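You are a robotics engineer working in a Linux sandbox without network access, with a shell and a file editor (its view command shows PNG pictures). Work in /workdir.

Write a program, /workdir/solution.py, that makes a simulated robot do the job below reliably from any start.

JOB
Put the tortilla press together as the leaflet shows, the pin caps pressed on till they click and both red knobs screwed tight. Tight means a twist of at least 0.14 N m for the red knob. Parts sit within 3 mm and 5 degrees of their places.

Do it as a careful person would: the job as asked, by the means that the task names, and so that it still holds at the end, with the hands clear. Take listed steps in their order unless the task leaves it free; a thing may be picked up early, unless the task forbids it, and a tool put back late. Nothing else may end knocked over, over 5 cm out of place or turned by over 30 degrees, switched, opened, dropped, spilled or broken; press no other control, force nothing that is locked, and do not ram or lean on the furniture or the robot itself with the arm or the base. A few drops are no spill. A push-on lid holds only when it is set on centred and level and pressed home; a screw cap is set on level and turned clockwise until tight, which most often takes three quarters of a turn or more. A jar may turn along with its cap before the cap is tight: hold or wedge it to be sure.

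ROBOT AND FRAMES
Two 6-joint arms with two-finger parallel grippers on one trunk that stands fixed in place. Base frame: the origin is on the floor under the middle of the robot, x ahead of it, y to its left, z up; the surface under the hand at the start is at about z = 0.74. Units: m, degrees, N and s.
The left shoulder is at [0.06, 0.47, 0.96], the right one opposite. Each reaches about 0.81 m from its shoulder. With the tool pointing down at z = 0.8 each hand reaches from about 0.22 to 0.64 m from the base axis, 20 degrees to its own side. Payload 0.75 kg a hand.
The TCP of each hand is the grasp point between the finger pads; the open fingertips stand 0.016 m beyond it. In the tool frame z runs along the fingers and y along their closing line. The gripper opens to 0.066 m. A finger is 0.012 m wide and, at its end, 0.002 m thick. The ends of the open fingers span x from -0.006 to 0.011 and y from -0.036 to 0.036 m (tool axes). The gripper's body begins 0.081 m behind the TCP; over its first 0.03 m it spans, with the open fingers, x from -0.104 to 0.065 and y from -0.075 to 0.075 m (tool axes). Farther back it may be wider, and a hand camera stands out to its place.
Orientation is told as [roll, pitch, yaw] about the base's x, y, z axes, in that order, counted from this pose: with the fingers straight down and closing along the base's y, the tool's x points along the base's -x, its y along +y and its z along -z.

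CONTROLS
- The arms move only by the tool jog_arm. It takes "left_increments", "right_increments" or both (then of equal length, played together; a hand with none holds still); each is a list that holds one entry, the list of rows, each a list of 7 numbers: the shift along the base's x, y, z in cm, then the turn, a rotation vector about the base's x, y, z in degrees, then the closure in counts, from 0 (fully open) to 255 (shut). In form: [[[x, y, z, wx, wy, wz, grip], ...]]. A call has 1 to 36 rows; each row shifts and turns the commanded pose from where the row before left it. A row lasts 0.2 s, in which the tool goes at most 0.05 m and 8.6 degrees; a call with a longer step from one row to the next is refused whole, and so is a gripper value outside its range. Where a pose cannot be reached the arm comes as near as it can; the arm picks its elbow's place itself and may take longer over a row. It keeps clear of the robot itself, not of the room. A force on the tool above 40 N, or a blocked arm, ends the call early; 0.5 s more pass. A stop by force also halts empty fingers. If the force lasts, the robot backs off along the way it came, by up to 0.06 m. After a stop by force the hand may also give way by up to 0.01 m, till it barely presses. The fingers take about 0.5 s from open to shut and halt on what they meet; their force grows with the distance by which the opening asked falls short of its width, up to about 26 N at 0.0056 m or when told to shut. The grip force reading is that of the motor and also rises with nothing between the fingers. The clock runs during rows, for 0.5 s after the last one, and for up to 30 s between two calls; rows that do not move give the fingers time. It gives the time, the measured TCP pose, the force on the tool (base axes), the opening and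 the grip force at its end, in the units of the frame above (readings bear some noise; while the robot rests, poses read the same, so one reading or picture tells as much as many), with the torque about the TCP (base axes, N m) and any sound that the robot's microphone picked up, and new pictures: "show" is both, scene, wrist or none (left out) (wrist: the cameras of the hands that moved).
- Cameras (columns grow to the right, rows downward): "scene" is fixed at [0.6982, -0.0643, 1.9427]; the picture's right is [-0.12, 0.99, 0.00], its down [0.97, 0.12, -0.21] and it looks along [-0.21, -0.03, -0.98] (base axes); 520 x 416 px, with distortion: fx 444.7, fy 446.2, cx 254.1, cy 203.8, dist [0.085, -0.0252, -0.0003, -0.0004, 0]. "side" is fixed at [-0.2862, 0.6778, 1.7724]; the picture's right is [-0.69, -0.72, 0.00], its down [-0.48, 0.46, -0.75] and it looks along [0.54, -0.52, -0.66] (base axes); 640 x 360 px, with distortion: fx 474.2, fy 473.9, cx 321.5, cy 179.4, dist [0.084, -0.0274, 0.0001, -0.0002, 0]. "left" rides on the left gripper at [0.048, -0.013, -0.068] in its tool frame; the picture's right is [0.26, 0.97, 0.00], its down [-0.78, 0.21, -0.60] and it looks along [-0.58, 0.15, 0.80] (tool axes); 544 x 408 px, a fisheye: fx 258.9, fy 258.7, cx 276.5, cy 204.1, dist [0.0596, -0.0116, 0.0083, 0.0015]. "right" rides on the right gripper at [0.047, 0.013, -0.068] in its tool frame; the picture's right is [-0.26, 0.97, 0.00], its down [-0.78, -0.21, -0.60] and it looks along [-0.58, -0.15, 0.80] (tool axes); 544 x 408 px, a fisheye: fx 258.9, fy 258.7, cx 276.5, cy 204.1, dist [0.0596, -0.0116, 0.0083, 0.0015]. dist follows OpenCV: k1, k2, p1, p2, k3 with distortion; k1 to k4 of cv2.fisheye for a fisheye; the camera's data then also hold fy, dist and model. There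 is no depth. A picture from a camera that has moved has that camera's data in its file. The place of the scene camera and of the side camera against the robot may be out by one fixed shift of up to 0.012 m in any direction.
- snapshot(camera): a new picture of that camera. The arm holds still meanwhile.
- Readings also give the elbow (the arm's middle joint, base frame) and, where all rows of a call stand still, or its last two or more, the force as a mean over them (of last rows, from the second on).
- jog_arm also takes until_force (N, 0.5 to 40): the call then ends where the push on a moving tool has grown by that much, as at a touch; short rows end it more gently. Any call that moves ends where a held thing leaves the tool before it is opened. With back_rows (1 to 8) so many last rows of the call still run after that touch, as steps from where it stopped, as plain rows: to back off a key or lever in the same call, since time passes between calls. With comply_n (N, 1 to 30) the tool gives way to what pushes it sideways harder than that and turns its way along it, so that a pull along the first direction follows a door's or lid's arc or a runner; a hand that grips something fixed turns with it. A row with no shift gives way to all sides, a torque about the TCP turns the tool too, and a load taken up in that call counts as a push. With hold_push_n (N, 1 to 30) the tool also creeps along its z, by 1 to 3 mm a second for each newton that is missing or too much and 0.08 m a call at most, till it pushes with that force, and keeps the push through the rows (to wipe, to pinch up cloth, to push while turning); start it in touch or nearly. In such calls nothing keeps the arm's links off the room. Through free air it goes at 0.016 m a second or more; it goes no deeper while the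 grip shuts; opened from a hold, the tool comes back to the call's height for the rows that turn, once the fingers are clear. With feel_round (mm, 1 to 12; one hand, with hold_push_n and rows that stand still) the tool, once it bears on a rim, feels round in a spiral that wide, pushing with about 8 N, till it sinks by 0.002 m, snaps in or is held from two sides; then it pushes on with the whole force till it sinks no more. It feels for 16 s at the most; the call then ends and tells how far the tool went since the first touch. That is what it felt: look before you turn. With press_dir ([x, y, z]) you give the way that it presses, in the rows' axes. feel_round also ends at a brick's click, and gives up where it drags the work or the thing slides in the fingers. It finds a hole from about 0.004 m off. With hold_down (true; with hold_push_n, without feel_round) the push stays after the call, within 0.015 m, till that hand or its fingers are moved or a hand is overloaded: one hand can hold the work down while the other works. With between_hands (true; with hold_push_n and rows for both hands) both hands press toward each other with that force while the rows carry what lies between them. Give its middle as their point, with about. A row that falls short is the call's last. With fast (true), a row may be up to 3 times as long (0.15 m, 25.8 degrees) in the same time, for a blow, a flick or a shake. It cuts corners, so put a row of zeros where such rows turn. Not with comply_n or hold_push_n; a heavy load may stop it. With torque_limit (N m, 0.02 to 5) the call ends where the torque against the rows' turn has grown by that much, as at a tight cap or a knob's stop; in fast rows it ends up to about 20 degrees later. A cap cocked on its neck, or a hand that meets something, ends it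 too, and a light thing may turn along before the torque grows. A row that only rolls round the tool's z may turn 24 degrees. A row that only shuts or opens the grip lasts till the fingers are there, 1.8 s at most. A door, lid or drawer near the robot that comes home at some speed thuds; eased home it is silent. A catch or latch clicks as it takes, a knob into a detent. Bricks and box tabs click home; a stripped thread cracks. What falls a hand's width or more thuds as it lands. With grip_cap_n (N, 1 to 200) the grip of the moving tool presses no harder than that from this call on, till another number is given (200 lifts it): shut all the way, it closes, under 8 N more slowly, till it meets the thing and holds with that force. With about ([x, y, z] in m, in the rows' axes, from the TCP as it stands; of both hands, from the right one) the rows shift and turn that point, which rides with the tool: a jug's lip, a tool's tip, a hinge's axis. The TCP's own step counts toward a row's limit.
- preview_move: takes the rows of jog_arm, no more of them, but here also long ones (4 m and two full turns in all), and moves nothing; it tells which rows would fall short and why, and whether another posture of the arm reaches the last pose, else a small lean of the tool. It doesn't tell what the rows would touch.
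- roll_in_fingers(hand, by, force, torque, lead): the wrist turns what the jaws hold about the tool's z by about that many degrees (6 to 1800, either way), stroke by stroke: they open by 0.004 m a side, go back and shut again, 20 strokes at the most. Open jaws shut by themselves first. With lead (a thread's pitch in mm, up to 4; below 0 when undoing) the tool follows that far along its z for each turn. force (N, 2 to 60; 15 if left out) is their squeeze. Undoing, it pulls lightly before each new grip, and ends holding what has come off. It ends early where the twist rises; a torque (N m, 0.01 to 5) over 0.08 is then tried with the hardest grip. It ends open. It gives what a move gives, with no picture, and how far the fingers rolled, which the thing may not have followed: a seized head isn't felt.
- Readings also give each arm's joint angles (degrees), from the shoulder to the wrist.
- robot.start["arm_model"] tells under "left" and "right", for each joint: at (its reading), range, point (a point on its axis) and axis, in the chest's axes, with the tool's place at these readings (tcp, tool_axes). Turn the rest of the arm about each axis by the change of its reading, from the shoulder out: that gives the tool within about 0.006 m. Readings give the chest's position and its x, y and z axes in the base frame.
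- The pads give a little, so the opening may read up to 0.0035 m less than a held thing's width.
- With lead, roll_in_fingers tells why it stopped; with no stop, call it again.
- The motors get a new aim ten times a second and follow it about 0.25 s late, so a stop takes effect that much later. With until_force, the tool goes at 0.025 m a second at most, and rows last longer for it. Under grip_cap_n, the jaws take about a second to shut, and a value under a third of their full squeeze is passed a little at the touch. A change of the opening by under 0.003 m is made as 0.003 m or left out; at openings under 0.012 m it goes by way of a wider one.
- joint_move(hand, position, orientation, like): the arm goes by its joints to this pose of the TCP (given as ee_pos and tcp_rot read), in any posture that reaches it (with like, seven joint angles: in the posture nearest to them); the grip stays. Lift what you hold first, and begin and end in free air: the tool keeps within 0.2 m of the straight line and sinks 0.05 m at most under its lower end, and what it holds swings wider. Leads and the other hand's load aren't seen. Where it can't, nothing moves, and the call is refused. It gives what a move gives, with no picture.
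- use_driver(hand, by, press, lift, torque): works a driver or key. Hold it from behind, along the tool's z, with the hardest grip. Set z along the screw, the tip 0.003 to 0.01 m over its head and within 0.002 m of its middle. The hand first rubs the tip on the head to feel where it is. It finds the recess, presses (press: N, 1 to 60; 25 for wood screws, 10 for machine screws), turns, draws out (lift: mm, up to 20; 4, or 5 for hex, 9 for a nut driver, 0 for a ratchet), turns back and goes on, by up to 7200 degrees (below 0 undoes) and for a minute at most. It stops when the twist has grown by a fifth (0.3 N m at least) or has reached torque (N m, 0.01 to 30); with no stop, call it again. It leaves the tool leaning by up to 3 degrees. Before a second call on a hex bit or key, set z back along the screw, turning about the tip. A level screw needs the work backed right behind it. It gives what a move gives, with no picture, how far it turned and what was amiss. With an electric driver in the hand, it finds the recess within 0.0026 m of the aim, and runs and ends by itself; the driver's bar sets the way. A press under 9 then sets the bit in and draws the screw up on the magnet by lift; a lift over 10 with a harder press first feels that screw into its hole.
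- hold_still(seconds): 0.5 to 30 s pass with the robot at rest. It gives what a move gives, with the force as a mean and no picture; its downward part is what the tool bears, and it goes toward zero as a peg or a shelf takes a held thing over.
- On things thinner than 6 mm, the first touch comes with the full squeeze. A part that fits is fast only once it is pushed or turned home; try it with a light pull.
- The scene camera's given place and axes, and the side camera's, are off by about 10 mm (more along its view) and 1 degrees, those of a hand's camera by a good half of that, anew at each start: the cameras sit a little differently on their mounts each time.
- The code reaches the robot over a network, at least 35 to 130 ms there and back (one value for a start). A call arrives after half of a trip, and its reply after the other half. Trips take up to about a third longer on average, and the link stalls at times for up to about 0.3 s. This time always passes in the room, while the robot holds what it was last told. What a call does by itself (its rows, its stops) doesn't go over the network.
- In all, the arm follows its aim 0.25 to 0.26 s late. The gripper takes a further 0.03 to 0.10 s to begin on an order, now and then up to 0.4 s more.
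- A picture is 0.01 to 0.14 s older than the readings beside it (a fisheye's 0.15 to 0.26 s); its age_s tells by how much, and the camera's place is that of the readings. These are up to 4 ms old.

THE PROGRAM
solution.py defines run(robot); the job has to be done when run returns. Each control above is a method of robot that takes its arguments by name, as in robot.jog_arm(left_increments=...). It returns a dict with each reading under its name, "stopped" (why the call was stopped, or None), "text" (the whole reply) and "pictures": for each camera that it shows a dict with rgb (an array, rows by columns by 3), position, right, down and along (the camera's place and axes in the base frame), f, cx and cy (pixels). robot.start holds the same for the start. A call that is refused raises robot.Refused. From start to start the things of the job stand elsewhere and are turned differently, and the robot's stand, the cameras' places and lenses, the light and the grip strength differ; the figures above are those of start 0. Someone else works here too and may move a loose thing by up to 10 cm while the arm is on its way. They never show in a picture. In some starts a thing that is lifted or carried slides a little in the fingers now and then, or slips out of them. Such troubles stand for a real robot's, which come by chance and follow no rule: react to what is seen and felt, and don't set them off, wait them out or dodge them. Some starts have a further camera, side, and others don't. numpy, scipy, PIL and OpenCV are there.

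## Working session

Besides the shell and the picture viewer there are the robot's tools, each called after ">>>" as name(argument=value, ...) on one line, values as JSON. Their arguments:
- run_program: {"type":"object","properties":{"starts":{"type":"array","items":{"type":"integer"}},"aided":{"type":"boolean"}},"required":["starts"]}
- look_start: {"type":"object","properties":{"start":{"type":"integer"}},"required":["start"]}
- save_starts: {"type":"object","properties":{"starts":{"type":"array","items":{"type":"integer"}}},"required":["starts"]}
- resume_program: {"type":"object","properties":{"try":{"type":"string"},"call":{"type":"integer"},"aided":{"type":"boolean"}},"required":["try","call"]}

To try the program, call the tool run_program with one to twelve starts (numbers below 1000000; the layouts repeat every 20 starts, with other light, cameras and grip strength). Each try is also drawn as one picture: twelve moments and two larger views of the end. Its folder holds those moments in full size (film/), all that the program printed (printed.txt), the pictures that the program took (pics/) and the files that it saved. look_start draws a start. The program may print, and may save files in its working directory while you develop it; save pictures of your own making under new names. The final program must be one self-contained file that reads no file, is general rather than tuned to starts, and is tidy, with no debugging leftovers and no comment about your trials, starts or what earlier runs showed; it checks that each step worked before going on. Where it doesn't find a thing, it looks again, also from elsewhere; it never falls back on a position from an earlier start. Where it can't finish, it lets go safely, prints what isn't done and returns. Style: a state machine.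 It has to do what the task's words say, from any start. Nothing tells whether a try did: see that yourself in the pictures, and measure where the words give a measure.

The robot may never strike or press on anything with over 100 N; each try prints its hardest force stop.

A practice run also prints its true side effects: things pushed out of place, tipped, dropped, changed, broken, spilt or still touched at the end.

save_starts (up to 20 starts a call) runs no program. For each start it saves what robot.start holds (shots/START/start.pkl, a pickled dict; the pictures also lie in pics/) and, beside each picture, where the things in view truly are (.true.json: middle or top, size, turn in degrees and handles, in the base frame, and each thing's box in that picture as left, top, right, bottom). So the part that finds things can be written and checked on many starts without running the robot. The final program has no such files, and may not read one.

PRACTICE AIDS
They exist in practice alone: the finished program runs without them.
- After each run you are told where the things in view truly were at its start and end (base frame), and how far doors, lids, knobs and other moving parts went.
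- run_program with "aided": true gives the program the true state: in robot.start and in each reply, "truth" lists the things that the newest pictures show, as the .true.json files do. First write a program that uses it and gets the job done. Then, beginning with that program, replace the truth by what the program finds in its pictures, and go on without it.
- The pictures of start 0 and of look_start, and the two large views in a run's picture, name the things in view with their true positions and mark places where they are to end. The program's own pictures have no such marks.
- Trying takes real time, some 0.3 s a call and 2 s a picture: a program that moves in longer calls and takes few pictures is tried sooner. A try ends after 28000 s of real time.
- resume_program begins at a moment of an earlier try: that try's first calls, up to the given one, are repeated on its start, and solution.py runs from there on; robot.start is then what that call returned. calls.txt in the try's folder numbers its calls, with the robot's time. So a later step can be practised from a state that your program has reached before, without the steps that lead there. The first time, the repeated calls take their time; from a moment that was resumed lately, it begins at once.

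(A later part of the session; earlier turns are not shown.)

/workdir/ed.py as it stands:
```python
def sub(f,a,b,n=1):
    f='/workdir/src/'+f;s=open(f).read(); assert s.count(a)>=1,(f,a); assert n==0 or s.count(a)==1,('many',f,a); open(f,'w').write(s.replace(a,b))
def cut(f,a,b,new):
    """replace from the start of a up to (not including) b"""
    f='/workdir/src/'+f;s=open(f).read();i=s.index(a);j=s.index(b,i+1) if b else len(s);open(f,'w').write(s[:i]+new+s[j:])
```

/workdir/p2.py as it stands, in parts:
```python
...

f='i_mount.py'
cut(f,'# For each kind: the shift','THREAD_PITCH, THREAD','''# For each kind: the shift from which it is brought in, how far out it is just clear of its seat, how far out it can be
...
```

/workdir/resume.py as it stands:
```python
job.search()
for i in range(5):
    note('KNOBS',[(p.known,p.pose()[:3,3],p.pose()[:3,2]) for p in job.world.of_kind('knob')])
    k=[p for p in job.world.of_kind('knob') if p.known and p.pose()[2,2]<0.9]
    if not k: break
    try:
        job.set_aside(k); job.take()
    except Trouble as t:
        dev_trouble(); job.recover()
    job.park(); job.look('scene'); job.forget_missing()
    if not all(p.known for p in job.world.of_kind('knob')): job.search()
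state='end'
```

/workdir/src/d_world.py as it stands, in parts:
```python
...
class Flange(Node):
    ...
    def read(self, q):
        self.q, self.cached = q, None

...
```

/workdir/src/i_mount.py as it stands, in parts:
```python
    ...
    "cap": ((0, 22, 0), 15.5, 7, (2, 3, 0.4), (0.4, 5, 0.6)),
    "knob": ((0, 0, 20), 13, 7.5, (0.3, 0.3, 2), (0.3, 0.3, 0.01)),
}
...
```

```bash
cd /workdir && grep -h " knob at\| knob \[" runs/02[345]_*/notes.txt | cut -c1-140 | head -60; cat src/dev_log.py | head -90
```

```text
[15 28] candidate knob [ 0.462 -0.503  0.74 ] 0.0025 0.78 3.56
[15 28] candidate knob [0.301 0.231 0.74 ] 0.0025 0.90 3.27
[719 1202] candidate knob [0.302 0.236 0.776] 0.0025 0.80 3.32
[719 1202] candidate knob [ 0.454 -0.491  0.754] 0.0019 0.71 2.83
[15 27] candidate knob [0.561 0.142 0.74 ] 0.0053 0.82 7.52
[15 27] candidate knob [ 0.439 -0.257  0.74 ] 0.0033 0.87 4.61
[644 1014] candidate knob [0.564 0.139 0.776] 0.0036 0.81 4.44
[644 1014] candidate knob [ 0.44  -0.261  0.776] 0.0031 0.84 3.90
[15 28] candidate knob [ 0.348 -0.214  0.74 ] 0.0025 0.91 3.22
[15 28] candidate knob [ 0.335 -0.138  0.74 ] 0.0024 0.89 3.25
[35 83] candidate knob [ 0.295 -0.1    0.776] 0.0044 0.81 5.70
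[68 157] TROUBLE <run_path>.Trouble: no hand can get the knob ['run', 'place_base', 'start_drag', 'start_moving']
[69 157] TROUBLE <run_path>.Trouble: no hand can get the knob ['run', 'place_base', 'start_drag', 'start_moving']
[70 157] TROUBLE <run_path>.Trouble: no hand can get the knob ['run', 'place_base', 'start_drag', 'start_moving']
[71 157] TROUBLE <run_path>.Trouble: no hand can get the knob ['run', 'place_base', 'start_drag', 'start_moving']
[72 157] TROUBLE <run_path>.Trouble: no hand can get the knob ['run', 'place_base', 'start_drag', 'start_moving']
[73 157] TROUBLE <run_path>.Trouble: no hand can get the knob ['run', 'place_base', 'start_drag', 'start_moving']
[15 28] candidate knob [0.374 0.128 0.74 ] 0.0034 0.94 4.38
[15 28] candidate knob [ 0.347 -0.451  0.74 ] 0.0024 0.87 3.15
[872 1400] knob at [ 0.7 -0.6  6.1] rot [-0.3 -0.2 -0.1] lead [ 0.7 -0.6  6.1]
[1067 1704] knob at [0.5 1.  6.7] rot [ 0.  -0.1 -0.2] lead [0.5 1.  6.7]
[1225 1961] examined plate's knob at [ 0.6 -0.  -0.1] rot [-0.4  0.3 -0. ] lead [ 0.6 -0.  -0.1]
[1231 1985] examined lever's knob at [ 0.1 -0.1 -0.6] rot [ 0.  -0.1  0. ] lead [ 0.1 -0.1 -0.6]
[1292 2110] examined plate's knob at [ 0.2 -0.1 -1.3] rot [ 0.   0.2 -0. ] lead [ 0.2 -0.1 -1.3]
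[1298 2135] examined lever's knob at [-0.1 -0.6 -0.1] rot [0.6 0.4 0. ] lead [-0.1 -0.6 -0.1]
[15 28] candidate knob [0.504 0.105 0.74 ] 0.0056 0.88 7.49
[15 28] candidate knob [ 0.391 -0.     0.74 ] 0.0033 0.91 4.30
[533 869] candidate knob [0.286 0.205 0.776] 0.0034 0.78 4.70
[533 869] candidate knob [0.414 0.2   0.776] 0.0034 0.77 4.59
[15 28] candidate knob [ 0.641 -0.014  0.74 ] 0.0046 0.86 6.08
[15 28] candidate knob [ 0.486 -0.524  0.74 ] 0.0022 0.82 2.94
[603 953] knob at [ 2.1 -0.1  9.2] rot [-0.1 -0.   0.1] lead [ 2.1 -0.1  9.2]
[652 1024] knob at [ 1.4 -0.   7.8] rot [ 0.3 -0.  -0.1] lead [ 1.4 -0.   7.8]
[835 1317] TROUBLE <run_path>.Trouble: can't make out the knob ['run', 'take', 'put_down', 'align']
[876 1386] knob at [0.4 0.  5.2] rot [ 0.  -0.1  0.1] lead [0.4 0.  5.2]
[1028 1636] examined plate's knob at [ 0.6 -0.   0. ] rot [ 0.2  0.1 -0. ] lead [ 0.6 -0.   0. ]
[1034 1657] examined lever's knob at [ 0.1 -0.2 -1.1] rot [0.1 0.1 0. ] lead [ 0.1 -0.2 -1.1]
[1095 1776] examined plate's knob at [0.6 0.2 0.5] rot [-0.2  0.2  0. ] lead [0.6 0.2 0.5]
[1101 1797] examined lever's knob at [ 0.1 -0.1 -1. ] rot [-0.   0.1  0. ] lead [ 0.1 -0.1 -1. ]
[1157 1908] examined plate's knob at [0.4 0.4 0.7] rot [-0.4 -0.1  0. ] lead [0.4 0.4 0.7]
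[1163 1930] examined lever's knob at [-0.3  0.  -0.7] rot [ 0.   0.2 -0. ] lead [-0.3  0.  -0.7]
[15 28] candidate knob [ 0.423 -0.324  0.74 ] 0.0034 0.90 4.56
[15 28] candidate knob [0.4   0.116 0.74 ] 0.0031 0.90 4.20
[15 27] candidate knob [0.449 0.124 0.74 ] 0.0040 0.92 5.07
[15 27] candidate knob [ 0.357 -0.272  0.74 ] 0.0020 0.67 3.69
[15 27] candidate knob [ 0.454 -0.33   0.74 ] 0.0041 0.88 5.45
[15 27] candidate knob [0.342 0.264 0.74 ] 0.0020 0.92 2.55
[15 28] candidate knob [0.519 0.129 0.74 ] 0.0056 0.90 7.23
[15 28] candidate knob [ 0.433 -0.251  0.74 ] 0.0031 0.92 4.03
[15 28] candidate knob [ 0.487 -0.259  0.74 ] 0.0052 0.91 6.01
[15 28] candidate knob [0.363 0.154 0.74 ] 0.0038 0.90 4.60
[15 28] candidate knob [ 0.527 -0.258  0.74 ] 0.0055 0.90 6.30
[15 28] candidate knob [0.469 0.242 0.74 ] 0.0041 0.81 5.22
[646 1233] knob at [0.4 0.1 5.2] rot [-0.2  0.1  0.1] lead [0.4 0.1 5.2]
[837 1578] knob at [-0.1  1.   4.4] rot [ 0.6 -0.2  0.1] lead [-0.1  1.   4.4]
[993 1867] examined plate's knob at [ 0.1  0.1 -1.3] rot [0.3 0.6 0. ] lead [ 0.1  0.1 -1.3]
[999 1890] examined lever's knob at [ 0.3  0.5 -2.4] rot [ 0.5  0.2 -0. ] lead [ 0.3  0.5 -2.4]
[15 27] candidate knob [ 0.622 -0.234  0.74 ] 0.0060 0.82 7.15
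[15 27] candidate knob [0.388 0.124 0.74 ] 0.0040 0.89 4.74
[597 1100] knob at [ 0.  -0.3  3.5] rot [-0.   0.   0.1] lead [ 0.  -0.3  3.5]


# ---- development only
import pickle, time, os, io, zlib, traceback, json
np.set_printoptions(precision=3, suppress=True, linewidth=220)
DEV = {"t": 0.0, "n": 0, "pic": 0, "notes": None}
def note(*a):
    if DEV["notes"] is None:
        DEV["notes"] = open("notes.txt", "a")
    print("[%d %.0f]" % (DEV["n"], DEV["t"]), *a, file=DEV["notes"], flush=True)
class Logged:
    def __init__(s, robot):
        s._r = robot; s.start = robot.start; s.Refused = robot.Refused; s.f = open("log.pkl", "wb"); s._put("start", {}, robot.start)
    def _put(s, name, k, d):
        e = {a: b for a, b in d.items() if a != "pictures"}
        DEV["t"] = d.get("time", DEV["t"])
        job = DEV.get("job")
        extra = {a.side: (a.aim, a.meant) for a in job.arms.values()} if job else None
        pickle.dump((name, k, e, extra, DEV["n"]), s.f); s.f.flush()
        if d.get("stopped"): note("STOPPED", d["stopped"])
        odd = [l for l in d.get("text", "").split("\n") if not l.startswith(("time:", "left", "right", "chest", "hardest", "stops so far"))]
        if odd and name != "snapshot" and name != "start": note("TEXT", odd)
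    def __getattr__(s, name):
        def f(**k):
            d = getattr(s._r, name)(**k); DEV["n"] += 1; s._put(name, k, d); return d
        return f
def _named():
    G = globals(); m = {}
    for k, v in G.items():
        if isinstance(v, (type, Shape)) and getattr(v, "__module__", None) == G.get("__name__"): m["g:" + k] = v
    for k, v in SHAPES.items(): m["s:" + k] = v
    return m
def dev_dumps(o):
    ids = {id(v): k for k, v in _named().items()}; b = io.BytesIO()
    class P(pickle.Pickler):
        def persistent_id(s, x):
            if isinstance(x, Logged): return "robot"
            if isinstance(x, Picture): return "none"
            return ids.get(id(x))
    P(b).dump(o); return b.getvalue()
def dev_loads(data, robot=None):
    m = _named(); m["robot"] = robot; m["none"] = None
    class U(pickle.Unpickler):
        def persistent_load(s, k): return m[k]
    return U(io.BytesIO(data)).load()
def dev_checkpoint(job, state):
    os.makedirs("ck", exist_ok=True); note("== STATE", state)
    open("ck/%04d.pkl" % DEV["n"], "wb").write(dev_dumps((job, state, DEV["t"], DEV["n"], DEV["pic"])))
def dev_trouble():
    note("TROUBLE", traceback.format_exc().strip().split("\n")[-1], [f.name for f in traceback.extract_tb(__import__("sys").exc_info()[2])])
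def dev_before(world):
    return dev_dumps(world)
def dev_draw(pic, fits, sc=1.5):
    im = cv2.resize((255 * (pic.raw[:, :, ::-1] / 255.) ** 0.7).astype(np.uint8), None, fx=sc, fy=sc, interpolation=cv2.INTER_CUBIC)
    for p, e in fits.items():
        uv = pic.project(apply(e.pose, e.points))
        for u, g, s in zip(uv, e.good, e.strong):
            c = ((0, 255, 0) if s else (255, 255, 0)) if g > 0.3 else ((0, 0, 255) if s else (255, 0, 255))
            cv2.circle(im, (int((u[0] + .5) * sc), int((u[1] + .5) * sc)), 1 if sc > 1.2 else 0, c, -1)
        c = uv.mean(0); cv2.putText(im, "%s %.2f s%.1f" % (p.kind, e.quality, e.surprise), (int(c[0] * sc) - 30, max(12, int(uv[:, 1].min() * sc) - 4)), 0, 0.4, (255, 255, 255) if e.taken else (0, 0, 255), 1)
    return im
def dev_overlay(world, pic, fits, before):
    os.makedirs("ov", exist_ok=True); DEV["pic"] += 1
    name = "ov/%04d_%s" % (DEV["n"], pic.camera)
    meta = dict(f=pic.focal[0], fy=pic.focal[1], cx=pic.centre[0], cy=pic.centre[1], dist=pic.dist, model="fisheye" if pic.fisheye else "x", rgb=cv2.imencode(".png", pic.raw, [cv2.IMWRITE_PNG_COMPRESSION, 1])[1])
    pickle.dump((zlib.compress(before, 1), pic.camera, meta), open(name + ".pkl", "wb"))
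    note("look", pic.camera, " ".join("%s%s:%.2f/%.0f/%.1f" % ("" if e.taken else "!", p.kind, e.quality, e.support, e.surprise) for p, e in fits.items() if e.support >= 10 and (pic.camera != "scene" or not e.taken)))
def dev_run(robot):
    robot = Logged(robot); state = "survey"
    if robot.start["time"] > 0:
        cands = [dev_loads(open("/workdir/runs/%s/ck/%04d.pkl" % (l.split()[0], int(l.split()[1])), "rb").read(), robot) for l in open("/workdir/resume.txt") if l.strip()]
        job, state, t, DEV["n"], DEV["pic"] = min(cands, key=lambda c: abs(c[2] - robot.start["time"]))
        note("resumed", t, robot.start["time"])
        old = job.world.state; job.world.set_state(job.world.read_state(robot.start))
        note("drift", [np.degrees(old[s][0] - job.world.state[s][0]) for s in SIDES])
    else:
        job = Job(robot)
    DEV["job"] = job
    try:
        if robot.start["time"] > 0 and os.path.exists("/workdir/resume.py"):
            env = dict(globals(), job=job, state=state, robot_time=robot.start["time"]); exec(open("/workdir/resume.py").read(), env); state = env["state"]
        job.run(state)
    except Exception:
        note(traceback.format_exc()); print(traceback.format_exc()[-700:])
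    note("final", [(p.kind, p.pose()[:3, 3].round(4).tolist()) for p in job.world.parts if p.known])
def dev_pose(seat, part):
    R = seat.host.pose()[:3, :3]
    t = twist_to(seat.home(part), part.pose()).reshape(2, 3) @ R * [[1000], [57.3]]
    return "at %s rot %s lead %s" % (t[0].round(1), t[1].round(1), (seat.offset(part, seat.lead) * 1000).round(1))
```

```bash
cd /workdir && grep -h "\] knob at" runs/02[345]_*/notes.txt | sed 's/.*knob at \[//; s/\] rot.*//' | awk '{printf "%s,%s,%s  ", $1,$2,$3}'; echo; cat build.py
```

```text
0.7,-0.6,6.1  0.5,1.,6.7  2.1,-0.1,9.2  1.4,-0.,7.8  0.4,0.,5.2  0.4,0.1,5.2  -0.1,1.,4.4  0.,-0.3,3.5  -0.5,0.7,4.5  0.7,-0.3,6.  1.3,-1.,5.7  0.1,0.2,4.5  0.7,0.4,4.4  1.1,-0.8,3.1  0.9,0.,4.2  1.8,-0.7,5.8  0.2,0.1,5.1  0.5,-0.9,4.3  0.2,-0.7,4.4  -0.6,-2.6,4.2  -0.6,0.4,4.4  0.9,-0.2,4.3  -0.1,0.8,4.7  0.3,0.4,5.1  -0.5,0.1,5.4  0.9,-0.3,6.  1.,-0.3,5.4  -0.2,-2.6,5.7  0.5,0.3,4.3  0.1,0.5,4.8  1.3,-0.4,4.7  0.2,-0.,5.4  0.9,-0.5,4.9  -0.6,0.3,6.1  0.8,-0.5,6.2  -0.,-0.,5.  1.3,-0.3,5.8  0.1,0.5,5.4  1.1,-0.6,4.8  -0.1,0.2,4.7  
import glob,sys
final='final' in sys.argv
s=''.join(open(f).read() for f in sorted(glob.glob('/workdir/src/[a-z]_*.py')))
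if final: s=''.join(l for l in s.splitlines(True) if not l.rstrip().endswith('#D'))
else: s+=open('/workdir/src/dev_log.py').read()
compile(s,'solution.py','exec');open('/workdir/solution.py','w').write(s);print(len(s.splitlines()),'lines')
```

```bash
cd /workdir && export OMP_NUM_THREADS=1 && python3 - <<'E'
exec(open('ed.py').read())
sub('i_mount.py','"knob": ((0, 0, 20), 13, 7.5,','"knob": ((0, 0, 20), 13, 8,')
E
python3 build.py && mv resume.py resume_knob.py && time python3 dry.py 0 1 2 3 4 5 6 7 8 9 10 11 12 13 14 15 16 17 18 19 2>&1 | grep -v "put together" | uniq | cut -c1-200 | head -50
```

```text
2861 lines
0 sim 1606 pics 312 cpu 19 surve (short l*) (DRAG base l) (DRAG base l) (short l) (short r) (tall l) (tall l*) (tall r) (DRAG plate r) (plate r) (pin l) (cap r) (DRAG lever l) (lever l) (pin l) (cap r
1 sim 1618 pics 324 cpu 19 surve (DRAG base r) (short r) (short r*) (short r) (tall l) (tall l*) (tall r) (cap r*) (DRAG plate r) (plate r) (pin l) (cap r) (lever l*) (lever l) (pin l) (cap r) (knob l
2 sim 1572 pics 312 cpu 20 surve (knob l*) (knob r*) (DRAG base r) (short r) (short r) (tall l*) (tall l) (tall r) (plate r*) (plate r) (pin l) (cap r) (lever l) (pin l) (cap r) (knob l) (knob r) chec
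3 sim 1589 pics 316 cpu 21 surve (short r*) (tall l*) (tall l*) (knob l*) (DRAG base r) (short r) (short r) (tall l) (tall l) (plate r) (pin l) (cap r) (DRAG lever l) (lever l) (pin l) (cap r) (knob l
4 sim 1598 pics 302 cpu 16 surve (knob l*) (knob l*) (DRAG base r) (short r) (short r) (tall l) (tall l*) (tall r) (plate r) (pin l) (cap r) (DRAG lever l) (lever l) (pin l) (cap r) (knob l) (knob l) 
5 sim 1593 pics 312 cpu 19 surve (DRAG base r) (short r) (short r) (tall r) (tall l*) (tall l) (plate r) (pin l) (cap r) (DRAG lever l) (lever l) (pin l) (cap r) (knob r*) (knob l) (knob r*) (knob r) 
6 sim 1567 pics 308 cpu 17 surve (DRAG base r) (short r) (short r) (tall l*) (tall l) (tall r*) (tall r) (plate r) (pin l) (cap r) (lever l) (pin l) (cap r*) (cap r) (knob l) (knob r) check
7 sim 1577 pics 312 cpu 18 surve (short r*) (tall l*) (DRAG base r) (short r) (short r) (tall l) (tall l*) (tall r) (DRAG plate r) (plate r) (pin l) (cap r) (lever l) (pin l) (cap r) (knob l) (knob r)
8 sim 1620 pics 318 cpu 18 surve (short r*) (tall l*) (DRAG base r) (short r) (short r) (tall l) (tall l*) (tall r) (plate r*) (plate r) (pin l) (cap r) (DRAG lever l) (lever l) (pin l) (cap r) (knob 
9 sim 1594 pics 318 cpu 20 surve (short r*) (tall l*) (tall l*) (DRAG base r) (short r) (short r) (tall l) (tall l) (plate r*) (plate r) (pin l) (cap r) (DRAG lever l) (lever l) (pin l) (cap r) (knob 
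10 sim 1614 pics 310 cpu 19 surve (short r*) (tall l*) (DRAG base r) (short r) (short r) (tall l) (tall l*) (tall r) (plate r) (pin l) (cap r) (DRAG lever l) (lever l) (pin l) (cap r) (knob l) (knob r
11 sim 1535 pics 306 cpu 17 surve (tall l*) (DRAG base r) (short r) (short r) (tall l) (tall l*) (tall r) (DRAG plate r) (plate r) (pin l) (cap r) (lever l) (pin l) (cap r) (knob l) (knob r) check
12 sim 1488 pics 302 cpu 15 surve (DRAG base r) (short r) (short r) (tall l) (tall l*) (tall r) (plate r) (pin l) (cap r) (lever l) (pin l) (cap r) (knob l) (knob r*) (knob r) check
13 sim 1684 pics 324 cpu 21 surve (knob l*) (tall l*) (DRAG base r) (short r) (short r*) (short r) (tall l) (tall l*) (tall r) (cap r*) (DRAG plate r) (plate r) (pin l) (cap r) (lever l) (pin l) (cap 
14 sim 1561 pics 304 cpu 18 surve (DRAG base r) (short r) (short r) (tall l) (tall l*) (tall r) (DRAG plate r) (plate r) (pin l) (cap r) (DRAG lever l) (lever l) (pin l) (cap r) (knob l) (knob r) chec
15 sim 1535 pics 300 cpu 15 surve (DRAG base r) (short r) (short r) (tall l) (tall l*) (tall r) (DRAG plate r) (plate r) (pin l) (cap r) (lever l) (pin l) (cap r) (knob l) (knob r) check
16 sim 1524 pics 302 cpu 17 surve (tall l*) (tall r*) (DRAG base r) (short r) (short r) (tall l) (tall r) (plate r) (pin l) (cap r) (lever l) (pin l) (cap r) (knob l) (knob r) check
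17 sim 1628 pics 322 cpu 20 surve (tall l*) (short r*) (DRAG base r) (short r) (short r) (tall l) (tall l*) (tall r) (DRAG plate r) (plate r) (pin l) (cap r) (knob l*) (DRAG lever l) (lever l) (pin l)
18 sim 1526 pics 306 cpu 17 surve (knob l*) (tall l*) (DRAG base r) (short r) (short r) (tall l) (tall l*) (tall r) (plate r) (pin l) (cap r) (lever l) (pin l) (cap r) (knob l) (knob l) check
19 sim 1446 pics 296 cpu 14 surve (DRAG base l) (short r) (short l) (tall l) (tall l*) (tall r) (plate r) (pin l) (cap r) (lever l) (pin l) (cap r) (knob l) (knob r) check
real	6m0.573s
user	5m56.164s
sys	0m0.211s
```

```bash
cd /workdir && rm -rf src_old6 && cp -r src src_old9 && df -h . | tail -1 && du -sh runs
```

```text
/dev/vda        252G   11G   71G  14% /
9.1G	runs
```

>>> run_program(starts=[40,44,45,48,49,51,52,53,56,59])

```text
start 40: the program ran to its end; ended at 2716 s after 1843 calls; force stops 0; side effects: none; picture: runs/027_start40/film.png
truly, at the start (base frame, m): press base middle [0.546, -0.05, 0.756], turned -67.0 degrees; short upright middle [0.366, 0.065, 0.781], turned -24.0 degrees; tall upright middle [0.504, 0.187, 0.795], turned 39.0 degrees; short upright middle [0.493, -0.304, 0.781], turned 132.0 degrees; tall upright middle [0.428, 0.173, 0.795], turned 143.0 degrees; pressing plate middle [0.685, -0.444, 0.763], turned -151.0 degrees; press lever middle [0.684, 0.311, 0.759], turned -115.0 degrees; hinge pin middle [0.516, 0.331, 0.761], turned -67.0 degrees; hinge pin middle [0.538, 0.28, 0.761], turned -67.0 degrees; red knob middle [0.466, -0.5, 0.758], turned 153.0 degrees; red knob middle [0.303, 0.233, 0.758], turned 66.0 degrees; pin cap middle [0.455, -0.38, 0.751], turned -124.0 degrees; pin cap middle [0.413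, -0.471, 0.751], turned -64.0 degrees
truly, at the end (base frame, m): press base middle [0.394, 0.014, 0.756], turned 1.0 degrees; short upright middle [0.284, 0.039, 0.781], turned 1.0 degrees; tall upright middle [0.52, -0.01, 0.795], turned 0.0 degrees; short upright middle [0.283, -0.014, 0.781], turned 180.0 degrees; tall upright middle [0.52, 0.042, 0.795], turned 1.0 degrees; pressing plate middle [0.373, 0.014, 0.795], turned -180.0 degrees; press lever middle [0.395, 0.015, 0.837], turned -179.0 degrees; hinge pin middle [0.284, 0.014, 0.804], turned 180.0 degrees; hinge pin middle [0.52, 0.025, 0.832], turned -179.0 degrees; red knob middle [0.466, -0.5, 0.758], turned 153.0 degrees; red knob middle [0.303, 0.233, 0.758], turned 66.0 degrees; pin cap middle [0.283, -0.033, 0.804], turned 180.0 degrees; pin cap middle [0.359, -0.467, 0.751], turned -28.0 degrees; pin rest middle [0.529, 0.307, 0.751], turned -68.0 degrees
Setback: stopped in row 7 (right hand): the held thing left the tool; the commanded pose is now the measured one.
Setback: the cap lies the other way round.
Setback: the lever's cap won't click on.
Setback: the lever's cap won't click on.
Setback: the lever's cap won't click on.
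Setback: the lever's cap won't click on.
Setback: the lever's cap won't click on.
Setback: the cap lies the other way round.
Setback: the lever's cap won't click on.
Setback: the lever's cap won't click on.
Not done: lever's cap, plate's knob, lever's knob.

start 44: the program ran to its end; ended at 1687 s after 1049 calls; force stops 0; side effects: none; picture: runs/027_start44/film.png
truly, at the start (base frame, m): press base middle [0.549, -0.09, 0.756], turned -91.0 degrees; short upright middle [0.345, -0.269, 0.781], turned -36.0 degrees; tall upright middle [0.572, 0.091, 0.795], turned 179.0 degrees; short upright middle [0.299, -0.366, 0.781], turned 88.0 degrees; tall upright middle [0.638, 0.123, 0.795], turned -88.0 degrees; pressing plate middle [0.648, -0.454, 0.763], turned -142.0 degrees; press lever middle [0.657, 0.303, 0.759], turned -90.0 degrees; hinge pin middle [0.512, 0.33, 0.761], turned -116.0 degrees; hinge pin middle [0.488, 0.28, 0.761], turned -116.0 degrees; red knob middle [0.384, 0.001, 0.758], turned 31.0 degrees; red knob middle [0.496, 0.108, 0.758], turned -133.0 degrees; pin cap middle [0.405, -0.429, 0.751], turned -59.0 degrees; pin cap middle [0.449, -0.504, 0.751], turned -103.0 degrees
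truly, at the end (base frame, m): press base middle [0.374, 0.005, 0.756], turned -179.0 degrees; short upright middle [0.264, -0.023, 0.781], turned 1.0 degrees; tall upright middle [0.483, 0.032, 0.795], turned 1.0 degrees; short upright middle [0.263, 0.029, 0.781], turned -179.0 degrees; tall upright middle [0.484, -0.02, 0.795], turned -179.0 degrees; pressing plate middle [0.354, 0.005, 0.795], turned -179.0 degrees; press lever middle [0.357, 0.003, 0.837], turned -179.0 degrees; hinge pin middle [0.264, 0.004, 0.804], turned -179.0 degrees; hinge pin middle [0.483, 0.008, 0.832], turned -180.0 degrees; red knob middle [0.428, 0.064, 0.808], turned -44.0 degrees; red knob middle [0.238, 0.002, 0.864], turned -119.0 degrees; pin cap middle [0.264, -0.043, 0.804], turned -179.0 degrees; pin cap middle [0.484, -0.039, 0.832], turned 180.0 degrees; pin rest middle [0.502, 0.302, 0.751], turned -116.0 degrees
Setback: can't make out the base.
The press is put together.

start 45: the program ran to its end; ended at 1679 s after 1022 calls; force stops 0; side effects: none; picture: runs/027_start45/film.png
truly, at the start (base frame, m): press base middle [0.432, -0.082, 0.756], turned 161.0 degrees; short upright middle [0.281, -0.358, 0.781], turned -51.0 degrees; tall upright middle [0.761, 0.278, 0.795], turned 13.0 degrees; short upright middle [0.372, -0.301, 0.781], turned -34.0 degrees; tall upright middle [0.62, -0.103, 0.795], turned -159.0 degrees; pressing plate middle [0.55, -0.356, 0.763], turned -98.0 degrees; press lever middle [0.625, 0.245, 0.759], turned -99.0 degrees; hinge pin middle [0.459, 0.313, 0.761], turned -109.0 degrees; hinge pin middle [0.441, 0.26, 0.761], turned -109.0 degrees; red knob middle [0.49, -0.524, 0.758], turned -41.0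 degrees; red knob middle [0.639, -0.01, 0.758], turned 63.0 degrees; pin cap middle [0.288, -0.299, 0.751], turned -108.0 degrees; pin cap middle [0.3, -0.411, 0.751], turned -73.0 degrees; pin rest middle [0.453, 0.286, 0.751], turned -109.0 degrees
truly, at the end (base frame, m): press base middle [0.377, -0.008, 0.756], turned -177.0 degrees; short upright middle [0.265, 0.011, 0.781], turned 3.0 degrees; tall upright middle [0.485, 0.025, 0.795], turned -177.0 degrees; short upright middle [0.268, -0.04, 0.781], turned 3.0 degrees; tall upright middle [0.488, -0.027, 0.795], turned -177.0 degrees; pressing plate middle [0.357, -0.009, 0.795], turned -177.0 degrees; press lever middle [0.361, -0.009, 0.839], turned -177.0 degrees; hinge pin middle [0.486, 0.001, 0.832], turned -177.0 degrees; hinge pin middle [0.267, -0.013, 0.804], turned -177.0 degrees; red knob middle [0.429, 0.053, 0.808], turned -36.0 degrees; red knob middle [0.242, -0.015, 0.868], turned -88.0 degrees; pin cap middle [0.489, -0.046, 0.831], turned -177.0 degrees; pin cap middle [0.269, -0.06, 0.804], turned -177.0 degrees; pin rest middle [0.452, 0.287, 0.751], turned -110.0 degrees
The press is put together.

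start 48: the program ran to its end; ended at 1880 s after 1111 calls; force stops 0; side effects: none; picture: runs/027_start48/film.png
truly, at the start (base frame, m): press base middle [0.494, -0.098, 0.756], turned -75.0 degrees; short upright middle [0.287, -0.103, 0.781], turned -160.0 degrees; tall upright middle [0.471, 0.089, 0.795], turned -153.0 degrees; short upright middle [0.323, -0.309, 0.781], turned -140.0 degrees; tall upright middle [0.547, 0.208, 0.795], turned -118.0 degrees; pressing plate middle [0.64, -0.458, 0.763], turned 33.0 degrees; press lever middle [0.658, 0.233, 0.759], turned 91.0 degrees; hinge pin middle [0.481, 0.352, 0.761], turned -115.0 degrees; hinge pin middle [0.457, 0.301, 0.761], turned -115.0 degrees; red knob middle [0.451, -0.328, 0.758], turned 39.0 degrees; red knob middle [0.337, 0.264, 0.758], turned -112.0 degrees; pin cap middle [0.411, -0.398, 0.751], turned -95.0 degrees; pin cap middle [0.371, -0.487, 0.751], turned -95.0 degrees; pin rest middle [0.471, 0.326, 0.751], turned -115.0 degrees
truly, at the end (base frame, m): press base middle [0.373, 0.011, 0.756], turned -177.0 degrees; short upright middle [0.262, 0.032, 0.781], turned 2.0 degrees; tall upright middle [0.481, 0.041, 0.795], turned -177.0 degrees; short upright middle [0.264, -0.02, 0.781], turned -178.0 degrees; tall upright middle [0.484, -0.01, 0.795], turned -177.0 degrees; pressing plate middle [0.354, 0.01, 0.795], turned -178.0 degrees; press lever middle [0.356, 0.01, 0.837], turned -177.0 degrees; hinge pin middle [0.263, 0.007, 0.804], turned -178.0 degrees; hinge pin middle [0.482, 0.017, 0.832], turned -177.0 degrees; red knob middle [0.237, 0.005, 0.864], turned 36.0 degrees; red knob middle [0.427, 0.071, 0.808], turned 149.0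 degrees; pin cap middle [0.484, -0.03, 0.832], turned -177.0 degrees; pin cap middle [0.265, -0.04, 0.804], turned -178.0 degrees; pin rest middle [0.471, 0.326, 0.751], turned -115.0 degrees
Setback: can't make out the base.
The press is put together.

start 49: the program ran to its end; ended at 1877 s after 1147 calls; force stops 0; side effects: none; picture: runs/027_start49/film.png
truly, at the start (base frame, m): press base middle [0.486, -0.051, 0.756], turned -91.0 degrees; short upright middle [0.317, -0.332, 0.781], turned 143.0 degrees; tall upright middle [0.409, 0.128, 0.795], turned -83.0 degrees; short upright middle [0.322, -0.16, 0.781], turned 137.0 degrees; tall upright middle [0.354, -0.033, 0.795], turned 138.0 degrees; pressing plate middle [0.643, -0.453, 0.763], turned 20.0 degrees; press lever middle [0.649, 0.255, 0.759], turned -98.0 degrees; hinge pin middle [0.358, 0.296, 0.761], turned -70.0 degrees; hinge pin middle [0.377, 0.243, 0.761], turned -70.0 degrees; red knob middle [0.434, -0.246, 0.758], turned 57.0 degrees; red knob middle [0.515, 0.135, 0.758], turned -111.0 degrees; pin cap middle [0.459, -0.385, 0.751], turned -57.0 degrees; pin cap middle [0.34, -0.492, 0.751], turned -61.0 degrees; pin rest middle [0.37, 0.27, 0.751], turned -70.0 degrees
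truly, at the end (base frame, m): press base middle [0.369, 0.022, 0.756], turned -171.0 degrees; short upright middle [0.256, 0.032, 0.781], turned 9.0 degrees; tall upright middle [0.481, 0.013, 0.795], turned -171.0 degrees; short upright middle [0.264, -0.02, 0.781], turned 9.0 degrees; tall upright middle [0.473, 0.064, 0.795], turned 8.0 degrees; pressing plate middle [0.349, 0.021, 0.795], turned -171.0 degrees; press lever middle [0.352, 0.019, 0.837], turned -172.0 degrees; hinge pin middle [0.476, 0.04, 0.832], turned -172.0 degrees; hinge pin middle [0.26, 0.007, 0.804], turned -171.0 degrees; red knob middle [0.233, 0.002, 0.864], turned 39.0 degrees; red knob middle [0.415, 0.089, 0.808], turned -4.0 degrees; pin cap middle [0.483, -0.007, 0.832], turned -172.0 degrees; pin cap middle [0.267, -0.039, 0.803], turned -171.0 degrees; pin rest middle [0.37, 0.27, 0.751], turned -70.0 degrees
The press is put together.

start 51: the program ran to its end; ended at 873 s after 499 calls; force stops 0; side effects: none; picture: runs/027_start51/film.png
truly, at the start (base frame, m): press base middle [0.475, -0.109, 0.756], turned 2.0 degrees; short upright middle [0.373, -0.506, 0.781], turned -86.0 degrees; tall upright middle [0.483, 0.083, 0.795], turned 31.0 degrees; short upright middle [0.437, -0.373, 0.781], turned -1.0 degrees; tall upright middle [0.64, 0.019, 0.795], turned 32.0 degrees; pressing plate middle [0.607, -0.43, 0.763], turned -82.0 degrees; press lever middle [0.612, 0.305, 0.759], turned 78.0 degrees; hinge pin middle [0.368, 0.202, 0.761], turned -81.0 degrees; hinge pin middle [0.377, 0.146, 0.761], turned -81.0 degrees; red knob middle [0.517, -0.258, 0.758], turned -22.0 degrees; red knob middle [0.461, 0.241, 0.758], turned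 -95.0 degrees; pin cap middle [0.309, -0.285, 0.751], turned -126.0 degrees; pin cap middle [0.335, -0.423, 0.751], turned -65.0 degrees; pin rest middle [0.375, 0.174, 0.751], turned -81.0 degrees
truly, at the end (base frame, m): press base middle [0.37, 0.0, 0.756], turned -1.0 degrees; short upright middle [0.261, 0.029, 0.781], turned -2.0 degrees; tall upright middle [0.481, 0.024, 0.795], turned 177.0 degrees; short upright middle [0.26, -0.024, 0.781], turned 178.0 degrees; tall upright middle [0.48, -0.028, 0.795], turned -1.0 degrees; pressing plate middle [0.352, 0.0, 0.795], turned 178.0 degrees; press lever middle [0.689, 0.284, 0.754], turned 77.0 degrees; hinge pin middle [0.261, 0.005, 0.804], turned 178.0 degrees; hinge pin middle [0.377, 0.146, 0.761], turned -81.0 degrees; red knob middle [0.517, -0.258, 0.758], turned -22.0 degrees; red knob middle [0.461, 0.241, 0.758], turned -95.0 degrees; pin cap middle [0.26, -0.042, 0.804], turned 178.0 degrees; pin cap middle [0.335, -0.423, 0.751], turned -65.0 degrees; pin rest middle [0.375, 0.174, 0.751], turned -81.0 degrees
Setback: stopped in row 7 (left hand): the held thing left the tool; the commanded pose is now the measured one.
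Setback: no hand can get the lever.
Setback: no hand can get the lever.
Setback: no hand can get the lever.
Setback: no hand can get the lever.
Setback: no hand can get the lever.
Setback: no hand can get the lever.
Setback: no hand can get the lever.
Not done: lever, lever's pin, lever's cap, plate's knob, lever's knob.

start 52: the program ran to its end; ended at 1732 s after 1085 calls; force stops 0; side effects: none; picture: runs/027_start52/film.png
truly, at the start (base frame, m): press base middle [0.439, -0.037, 0.756], turned 10.0 degrees; short upright middle [0.421, -0.184, 0.781], turned -11.0 degrees; tall upright middle [0.635, 0.081, 0.795], turned -27.0 degrees; short upright middle [0.43, -0.291, 0.781], turned 179.0 degrees; tall upright middle [0.618, 0.297, 0.795], turned -180.0 degrees; pressing plate middle [0.629, -0.506, 0.763], turned -24.0 degrees; press lever middle [0.611, 0.188, 0.759], turned 180.0 degrees; hinge pin middle [0.463, 0.336, 0.761], turned -66.0 degrees; hinge pin middle [0.486, 0.285, 0.761], turned -66.0 degrees; red knob middle [0.62, -0.234, 0.758], turned -106.0 degrees; red knob middle [0.386, 0.123, 0.758], turned 68.0 degrees; pin cap middle [0.481, -0.341, 0.751], turned -60.0 degrees; pin cap middle [0.367, -0.489, 0.751], turned -103.0 degrees; pin rest middle [0.477, 0.311, 0.751], turned -66.0 degrees
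truly, at the end (base frame, m): press base middle [0.377, 0.0, 0.756], turned 1.0 degrees; short upright middle [0.267, -0.027, 0.781], turned -179.0 degrees; tall upright middle [0.487, -0.024, 0.795], turned -179.0 degrees; short upright middle [0.267, 0.025, 0.781], turned 1.0 degrees; tall upright middle [0.487, 0.028, 0.795], turned -179.0 degrees; pressing plate middle [0.357, 0.001, 0.795], turned -179.0 degrees; press lever middle [0.363, 0.0, 0.837], turned -179.0 degrees; hinge pin middle [0.267, 0.0, 0.804], turned -179.0 degrees; hinge pin middle [0.488, 0.004, 0.832], turned -179.0 degrees; red knob middle [0.243, -0.002, 0.864], turned 21.0 degrees; red knob middle [0.432, 0.06, 0.808], turned 72.0 degrees; pin cap middle [0.488, -0.043, 0.832], turned -179.0 degrees; pin cap middle [0.268, -0.047, 0.804], turned -179.0 degrees; pin rest middle [0.477, 0.312, 0.751], turned -66.0 degrees
Setback: the plate isn't where it was.
The press is put together.

start 53: the program ran to its end; ended at 1591 s after 953 calls; force stops 0; side effects: none; picture: runs/027_start53/film.png
truly, at the start (base frame, m): press base middle [0.499, -0.113, 0.756], turned -93.0 degrees; short upright middle [0.655, -0.151, 0.781], turned -6.0 degrees; tall upright middle [0.5, 0.158, 0.795], turned -104.0 degrees; short upright middle [0.352, -0.3, 0.781], turned 109.0 degrees; tall upright middle [0.317, -0.063, 0.795], turned -78.0 degrees; pressing plate middle [0.648, -0.445, 0.763], turned -83.0 degrees; press lever middle [0.705, 0.248, 0.759], turned 171.0 degrees; hinge pin middle [0.402, 0.294, 0.761], turned -51.0 degrees; hinge pin middle [0.437, 0.25, 0.761], turned -51.0 degrees; red knob middle [0.285, -0.386, 0.758], turned 158.0 degrees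; red knob middle [0.357, 0.05, 0.758], turned 21.0 degrees; pin cap middle [0.346, -0.433, 0.751], turned -52.0 degrees; pin cap middle [0.484, -0.476, 0.751], turned -125.0 degrees; pin rest middle [0.421, 0.274, 0.751], turned -51.0 degrees
truly, at the end (base frame, m): press base middle [0.373, 0.009, 0.756], turned -177.0 degrees; short upright middle [0.262, 0.03, 0.781], turned -177.0 degrees; tall upright middle [0.482, 0.04, 0.795], turned -177.0 degrees; short upright middle [0.264, -0.022, 0.781], turned -177.0 degrees; tall upright middle [0.484, -0.012, 0.795], turned -177.0 degrees; pressing plate middle [0.353, 0.009, 0.795], turned -177.0 degrees; press lever middle [0.357, 0.007, 0.837], turned -178.0 degrees; hinge pin middle [0.263, 0.005, 0.804], turned -177.0 degrees; hinge pin middle [0.483, 0.014, 0.832], turned -177.0 degrees; red knob middle [0.238, 0.003, 0.864], turned 68.0 degrees; red knob middle [0.425, 0.071, 0.808], turned -61.0 degrees; pin cap middle [0.265, -0.042, 0.803], turned -177.0 degrees; pin cap middle [0.485, -0.033, 0.832], turned -177.0 degrees; pin rest middle [0.421, 0.274, 0.751], turned -51.0 degrees
The press is put together.

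start 56: the program ran to its end; ended at 1590 s after 981 calls; force stops 0; side effects: none; picture: runs/027_start56/film.png
truly, at the start (base frame, m): press base middle [0.524, -0.065, 0.756], turned -95.0 degrees; short upright middle [0.522, -0.246, 0.781], turned 10.0 degrees; tall upright middle [0.383, -0.048, 0.795], turned -31.0 degrees; short upright middle [0.328, -0.25, 0.781], turned 25.0 degrees; tall upright middle [0.39, 0.053, 0.795], turned -69.0 degrees; pressing plate middle [0.612, -0.45, 0.763], turned -170.0 degrees; press lever middle [0.589, 0.17, 0.759], turned 180.0 degrees; hinge pin middle [0.346, 0.279, 0.761], turned -79.0 degrees; hinge pin middle [0.357, 0.224, 0.761], turned -79.0 degrees; red knob middle [0.316, -0.405, 0.758], turned 133.0 degrees; red knob middle [0.58, 0.285, 0.758], turned 133.0 degrees; pin cap middle [0.378, -0.313, 0.751], turned -66.0 degrees; pin cap middle [0.37, -0.439, 0.751], turned -67.0 degrees; pin rest middle [0.354, 0.252, 0.751], turned -79.0 degrees; leaflet middle [0.774, -0.076, 0.873], turned -91.0 degrees
truly, at the end (base frame, m): press base middle [0.377, 0.016, 0.756], turned -173.0 degrees; short upright middle [0.27, -0.023, 0.781], turned -173.0 degrees; tall upright middle [0.483, 0.056, 0.795], turned -173.0 degrees; short upright middle [0.264, 0.029, 0.781], turned -174.0 degrees; tall upright middle [0.489, 0.004, 0.795], turned 7.0 degrees; pressing plate middle [0.357, 0.014, 0.795], turned -174.0 degrees; press lever middle [0.361, 0.015, 0.839], turned -174.0 degrees; hinge pin middle [0.485, 0.032, 0.832], turned -173.0 degrees; hinge pin middle [0.267, 0.005, 0.804], turned -174.0 degrees; red knob middle [0.243, 0.001, 0.868], turned 163.0 degrees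; red knob middle [0.425, 0.08, 0.808], turned -136.0 degrees; pin cap middle [0.272, -0.042, 0.804], turned -174.0 degrees; pin cap middle [0.491, -0.015, 0.832], turned -173.0 degrees; pin rest middle [0.353, 0.252, 0.751], turned -79.0 degrees
Setback: the cap lies the other way round.
The press is put together.

start 59: the program ran to its end; ended at 1834 s after 1078 calls; force stops 0; side effects: none; picture: runs/027_start59/film.png
truly, at the start (base frame, m): press base middle [0.444, -0.039, 0.756], turned -63.0 degrees; short upright middle [0.476, -0.276, 0.781], turned -80.0 degrees; tall upright middle [0.732, 0.153, 0.795], turned 23.0 degrees; short upright middle [0.646, 0.084, 0.781], turned -148.0 degrees; tall upright middle [0.3, 0.343, 0.795], turned -12.0 degrees; pressing plate middle [0.595, -0.448, 0.763], turned -174.0 degrees; press lever middle [0.613, 0.312, 0.759], turned -90.0 degrees; hinge pin middle [0.519, 0.279, 0.761], turned -81.0 degrees; hinge pin middle [0.527, 0.224, 0.761], turned -81.0 degrees; red knob middle [0.352, -0.526, 0.758], turned -92.0 degrees; red knob middle [0.36, 0.189, 0.758], turned 122.0 degrees; pin cap middle [0.351, -0.387, 0.751], turned -106.0 degrees; pin cap middle [0.332, -0.467, 0.751], turned -95.0 degrees; pin rest middle [0.525, 0.252, 0.751], turned -81.0 degrees; leaflet middle [0.819, -0.105, 0.873], turned -90.0 degrees
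truly, at the end (base frame, m): press base middle [0.405, -0.008, 0.756], turned -5.0 degrees; short upright middle [0.293, -0.025, 0.781], turned -4.0 degrees; tall upright middle [0.513, -0.042, 0.795], turned 175.0 degrees; short upright middle [0.297, 0.027, 0.781], turned -5.0 degrees; tall upright middle [0.517, 0.009, 0.795], turned 175.0 degrees; pressing plate middle [0.384, -0.006, 0.795], turned 175.0 degrees; press lever middle [0.389, -0.007, 0.837], turned 176.0 degrees; hinge pin middle [0.514, -0.015, 0.832], turned 176.0 degrees; hinge pin middle [0.295, 0.002, 0.804], turned 175.0 degrees; red knob middle [0.269, 0.001, 0.864], turned 66.0 degrees; red knob middle [0.464, 0.045, 0.808], turned 28.0 degrees; pin cap middle [0.511, -0.062, 0.832], turned 176.0 degrees; pin cap middle [0.291, -0.045, 0.804], turned 175.0 degrees; pin rest middle [0.525, 0.255, 0.751], turned -84.0 degrees
Setback: stopped in row 5 (left hand): the held thing left the tool; the commanded pose is now the measured one.
The press is put together.
```

```bash
cd /workdir && for r in 45 56 53; do echo == $r; grep -n "examined lever\|put right\|tighten\|left lever\|knob at" runs/027_start$r/notes.txt | cut -c1-170; done
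```

```text
== 45
434:[385 622] look left lever:0.99/200/0.5 rest:0.79/83/1.7 pin:0.98/51/3.1
435:[387 624] look left lever:0.99/212/0.7 rest:0.95/61/0.5 pin:1.00/28/1.4
439:[398 639] look left lever:0.99/203/0.4 rest:0.87/77/1.5 pin:0.80/86/2.1
445:[402 650] look left lever:0.95/208/0.6 rest:0.73/137/2.2 pin:1.00/76/3.3
446:[404 652] look left lever:0.97/208/0.7 rest:0.88/91/4.5 pin:0.97/78/4.2
490:[443 704] left lever at [-1.4  0.6  0. ] rot [0.  0.  0.4] lead [-1.4 -0.3  0. ]
493:[444 705] left lever at [-1.8  0.5  0. ] rot [-0.  -0.   0.4] lead [-1.8 -0.5  0. ]
513:[468 747] left lever at [-0.6  1.3 -0. ] rot [ 0.   0.  -0.1] lead [-0.6  1.5  0. ]
516:[469 748] left lever at [-0.8  1.4  0. ] rot [ 0.  -0.  -0.1] lead [-0.8  1.6  0. ]
533:[489 786] left lever at [-3.   0.8  0.2] rot [-0.  0. -0.] lead [-3.   0.9  0.2]
536:[490 788] left lever at [-1.6  0.8  0.5] rot [-0.  0.  0.] lead [-1.6  0.8  0.6]
722:[656 1072] knob at [ 0.6 -0.2  5.3] rot [-0.1  0.1  0. ] lead [ 0.6 -0.2  5.3]
737:[803 1296] tighten [0.13 0.17 0.2  0.24 0.26] idle 0.04
741:[806 1299] put right 0.5 [-0.222  0.228 -0.   ] slid 0.3 at [-0.4  0.1  0. ] rot [-0.   0.1 -0.2] lead [-0.3 -0.2 -0.1] [378.597 -10.751]
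789:[857 1392] knob at [0.4 0.4 3.9] rot [ 0.1 -0.   0.1] lead [0.4 0.4 3.9]
804:[999 1615] tighten [0.19 0.23 0.21 0.34] idle 0.05
808:[1002 1618] put right 0.5 [-0.917  2.375  0.   ] slid 0.0 at [-0.2  1.4  1.2] rot [-0.5 -0.7  0.4] lead [-0.3  0.7 -0.3] [378.694 -10.356]
811:[1004 1620] put right 1.5 [-0.247 -0.828  0.   ] slid 0.1 at [ 0.4 -0.5  1.2] rot [-0.6 -0.7 -0.3] lead [ 0.2  0.2 -0.4] [378.829 -10.364]
826:[1014 1648] examined plate's knob at [0.1 0.2 0.1] rot [-0.   0.1  0. ] lead [0.1 0.2 0.1]
833:[1020 1670] examined lever at [ 0.6 -0.5  1.4] rot [-0.9 -0.8 -0.4] lead [ 0.4  0.6 -0.4]
836:[1020 1670] examined lever's pin at [ 0.3 -2.3 -0.4] rot [-1.2 -0.   0.4] lead [-0.3 -2.3 -2.2]
837:[1020 1670] examined lever's cap at [ 0.4 -2.1 -0.6] rot [-0.1 -9.2  0.1] lead [ 0.4 -2.1 -0.5]
838:[1020 1670] examined lever's knob at [-0.5  0.3  0.4] rot [-0.1 -0.2  0. ] lead [-0.5  0.3  0.4]
== 56
506:[484 796] left lever at [-0.3 -0.6  0. ] rot [-0.   0.   0.2] lead [-0.3 -1.   0. ]
509:[485 796] left lever at [-0.2 -0.6  0. ] rot [-0.   0.   0.2] lead [-0.2 -0.9  0. ]
678:[631 1027] knob at [0.4 0.2 5.5] rot [-0.1 -0.  -0. ] lead [0.4 0.2 5.5]
695:[791 1266] tighten [0.13 0.11 0.18 0.22 0.23 0.19 0.24 0.29] idle 0.05
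699:[794 1270] put right 0.5 [ 1.24  -0.751 -0.   ] slid 0.5 at [ 0.9 -1.2  0.2] rot [-0.  -0.  -0.2] lead [ 0.9 -1.6  0.3] [373.006  13.461]
702:[796 1271] put right 1.5 [ 0.587  0.321 -0.   ] slid 0.7 at [ 0.6 -0.4  0.3] rot [-0.1 -0.  -0.6] lead [ 0.6 -1.5  0.3] [373.205  13.585]
738:[824 1321] knob at [-0.2 -1.5  5.4] rot [-0.3 -0.   0.2] lead [-0.2 -1.5  5.4]
753:[960 1532] tighten [0.24 0.2  0.22 0.2  0.33] idle 0.05
757:[963 1535] put right 0.5 [ 0.188 -0.451  0.   ] slid 0.3 at [0.9 0.3 1.2] rot [-0.1 -0.9 -0.4] lead [ 0.7  1.1 -0.7] [372.609  14.268]
772:[973 1561] examined plate's knob at [ 0.4  0.2 -0.6] rot [-0.1  0.1 -0. ] lead [ 0.4  0.2 -0.6]
779:[979 1581] examined lever at [ 0.5 -1.   1.6] rot [-1.  -0.9 -0.6] lead [ 0.3  0.5 -0.4]
782:[979 1581] examined lever's pin at [-0.  -2.2 -0.4] rot [-1.1  0.   0.4] lead [-0.7 -2.3 -2.3]
783:[979 1581] examined lever's cap at [ 0.6 -1.8 -0.4] rot [ -0.2 -19.2  -0.1] lead [ 0.6 -1.8 -0.3]
784:[979 1581] examined lever's knob at [-0.2  0.5  0.2] rot [-0.2 -0.   0. ] lead [-0.2  0.5  0.2]
== 53
483:[451 752] look left lever:0.99/227/1.3
484:[453 754] look left lever:0.99/229/1.1
520:[482 799] left lever at [ 0.7  0.6 -0. ] rot [-0.   0.   0.2] lead [0.7 0.2 0. ]
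523:[483 800] left lever at [ 0.9  0.6 -0. ] rot [-0.   0.   0.2] lead [ 0.9  0.2 -0. ]
683:[608 1012] knob at [ 0.9 -0.2  5.8] rot [-0.1 -0.  -0. ] lead [ 0.9 -0.2  5.8]
700:[761 1252] tighten [0.12 0.23 0.16 0.24 0.21 0.27] idle 0.05
704:[764 1255] put right 0.5 [ 0.392 -0.862 -0.   ] slid 0.2 at [ 0.  -0.9  0.4] rot [-0.  0.  0.] lead [ 0.  -0.8  0.3] [366.688  11.231]
737:[793 1311] knob at [-0.4  0.   6.2] rot [-0.4  0.  -0.1] lead [-0.4  0.   6.2]
752:[933 1529] tighten [0.19 0.22 0.23 0.23 0.28] idle 0.04
756:[936 1532] put right 0.5 [-0.23   0.297  0.   ] slid 0.0 at [0.1 1.1 0.4] rot [ 0.   0.  -0.4] lead [0.1 1.9 0.4] [366.409  10.395]
771:[945 1558] examined plate's knob at [0.2 0.3 0.7] rot [-0.1  0.1 -0. ] lead [0.2 0.3 0.7]
778:[951 1580] examined lever at [-0.   0.9  0.2] rot [-0.  -0.  -0.6] lead [-0.   2.3  0.2]
781:[951 1580] examined lever's pin at [-0.1 -0.4  0.7] rot [-0.7 -0.   0.7] lead [-1.2 -0.5 -0.5]
782:[951 1580] examined lever's cap at [-0.2  0.3 -0.1] rot [ 0.1 -4.  -0.2] lead [-0.2  0.3 -0.1]
783:[951 1580] examined lever's knob at [-0.3  0.3 -0.1] rot [-0.2 -0.1  0. ] lead [-0.3  0.3 -0.1]
```

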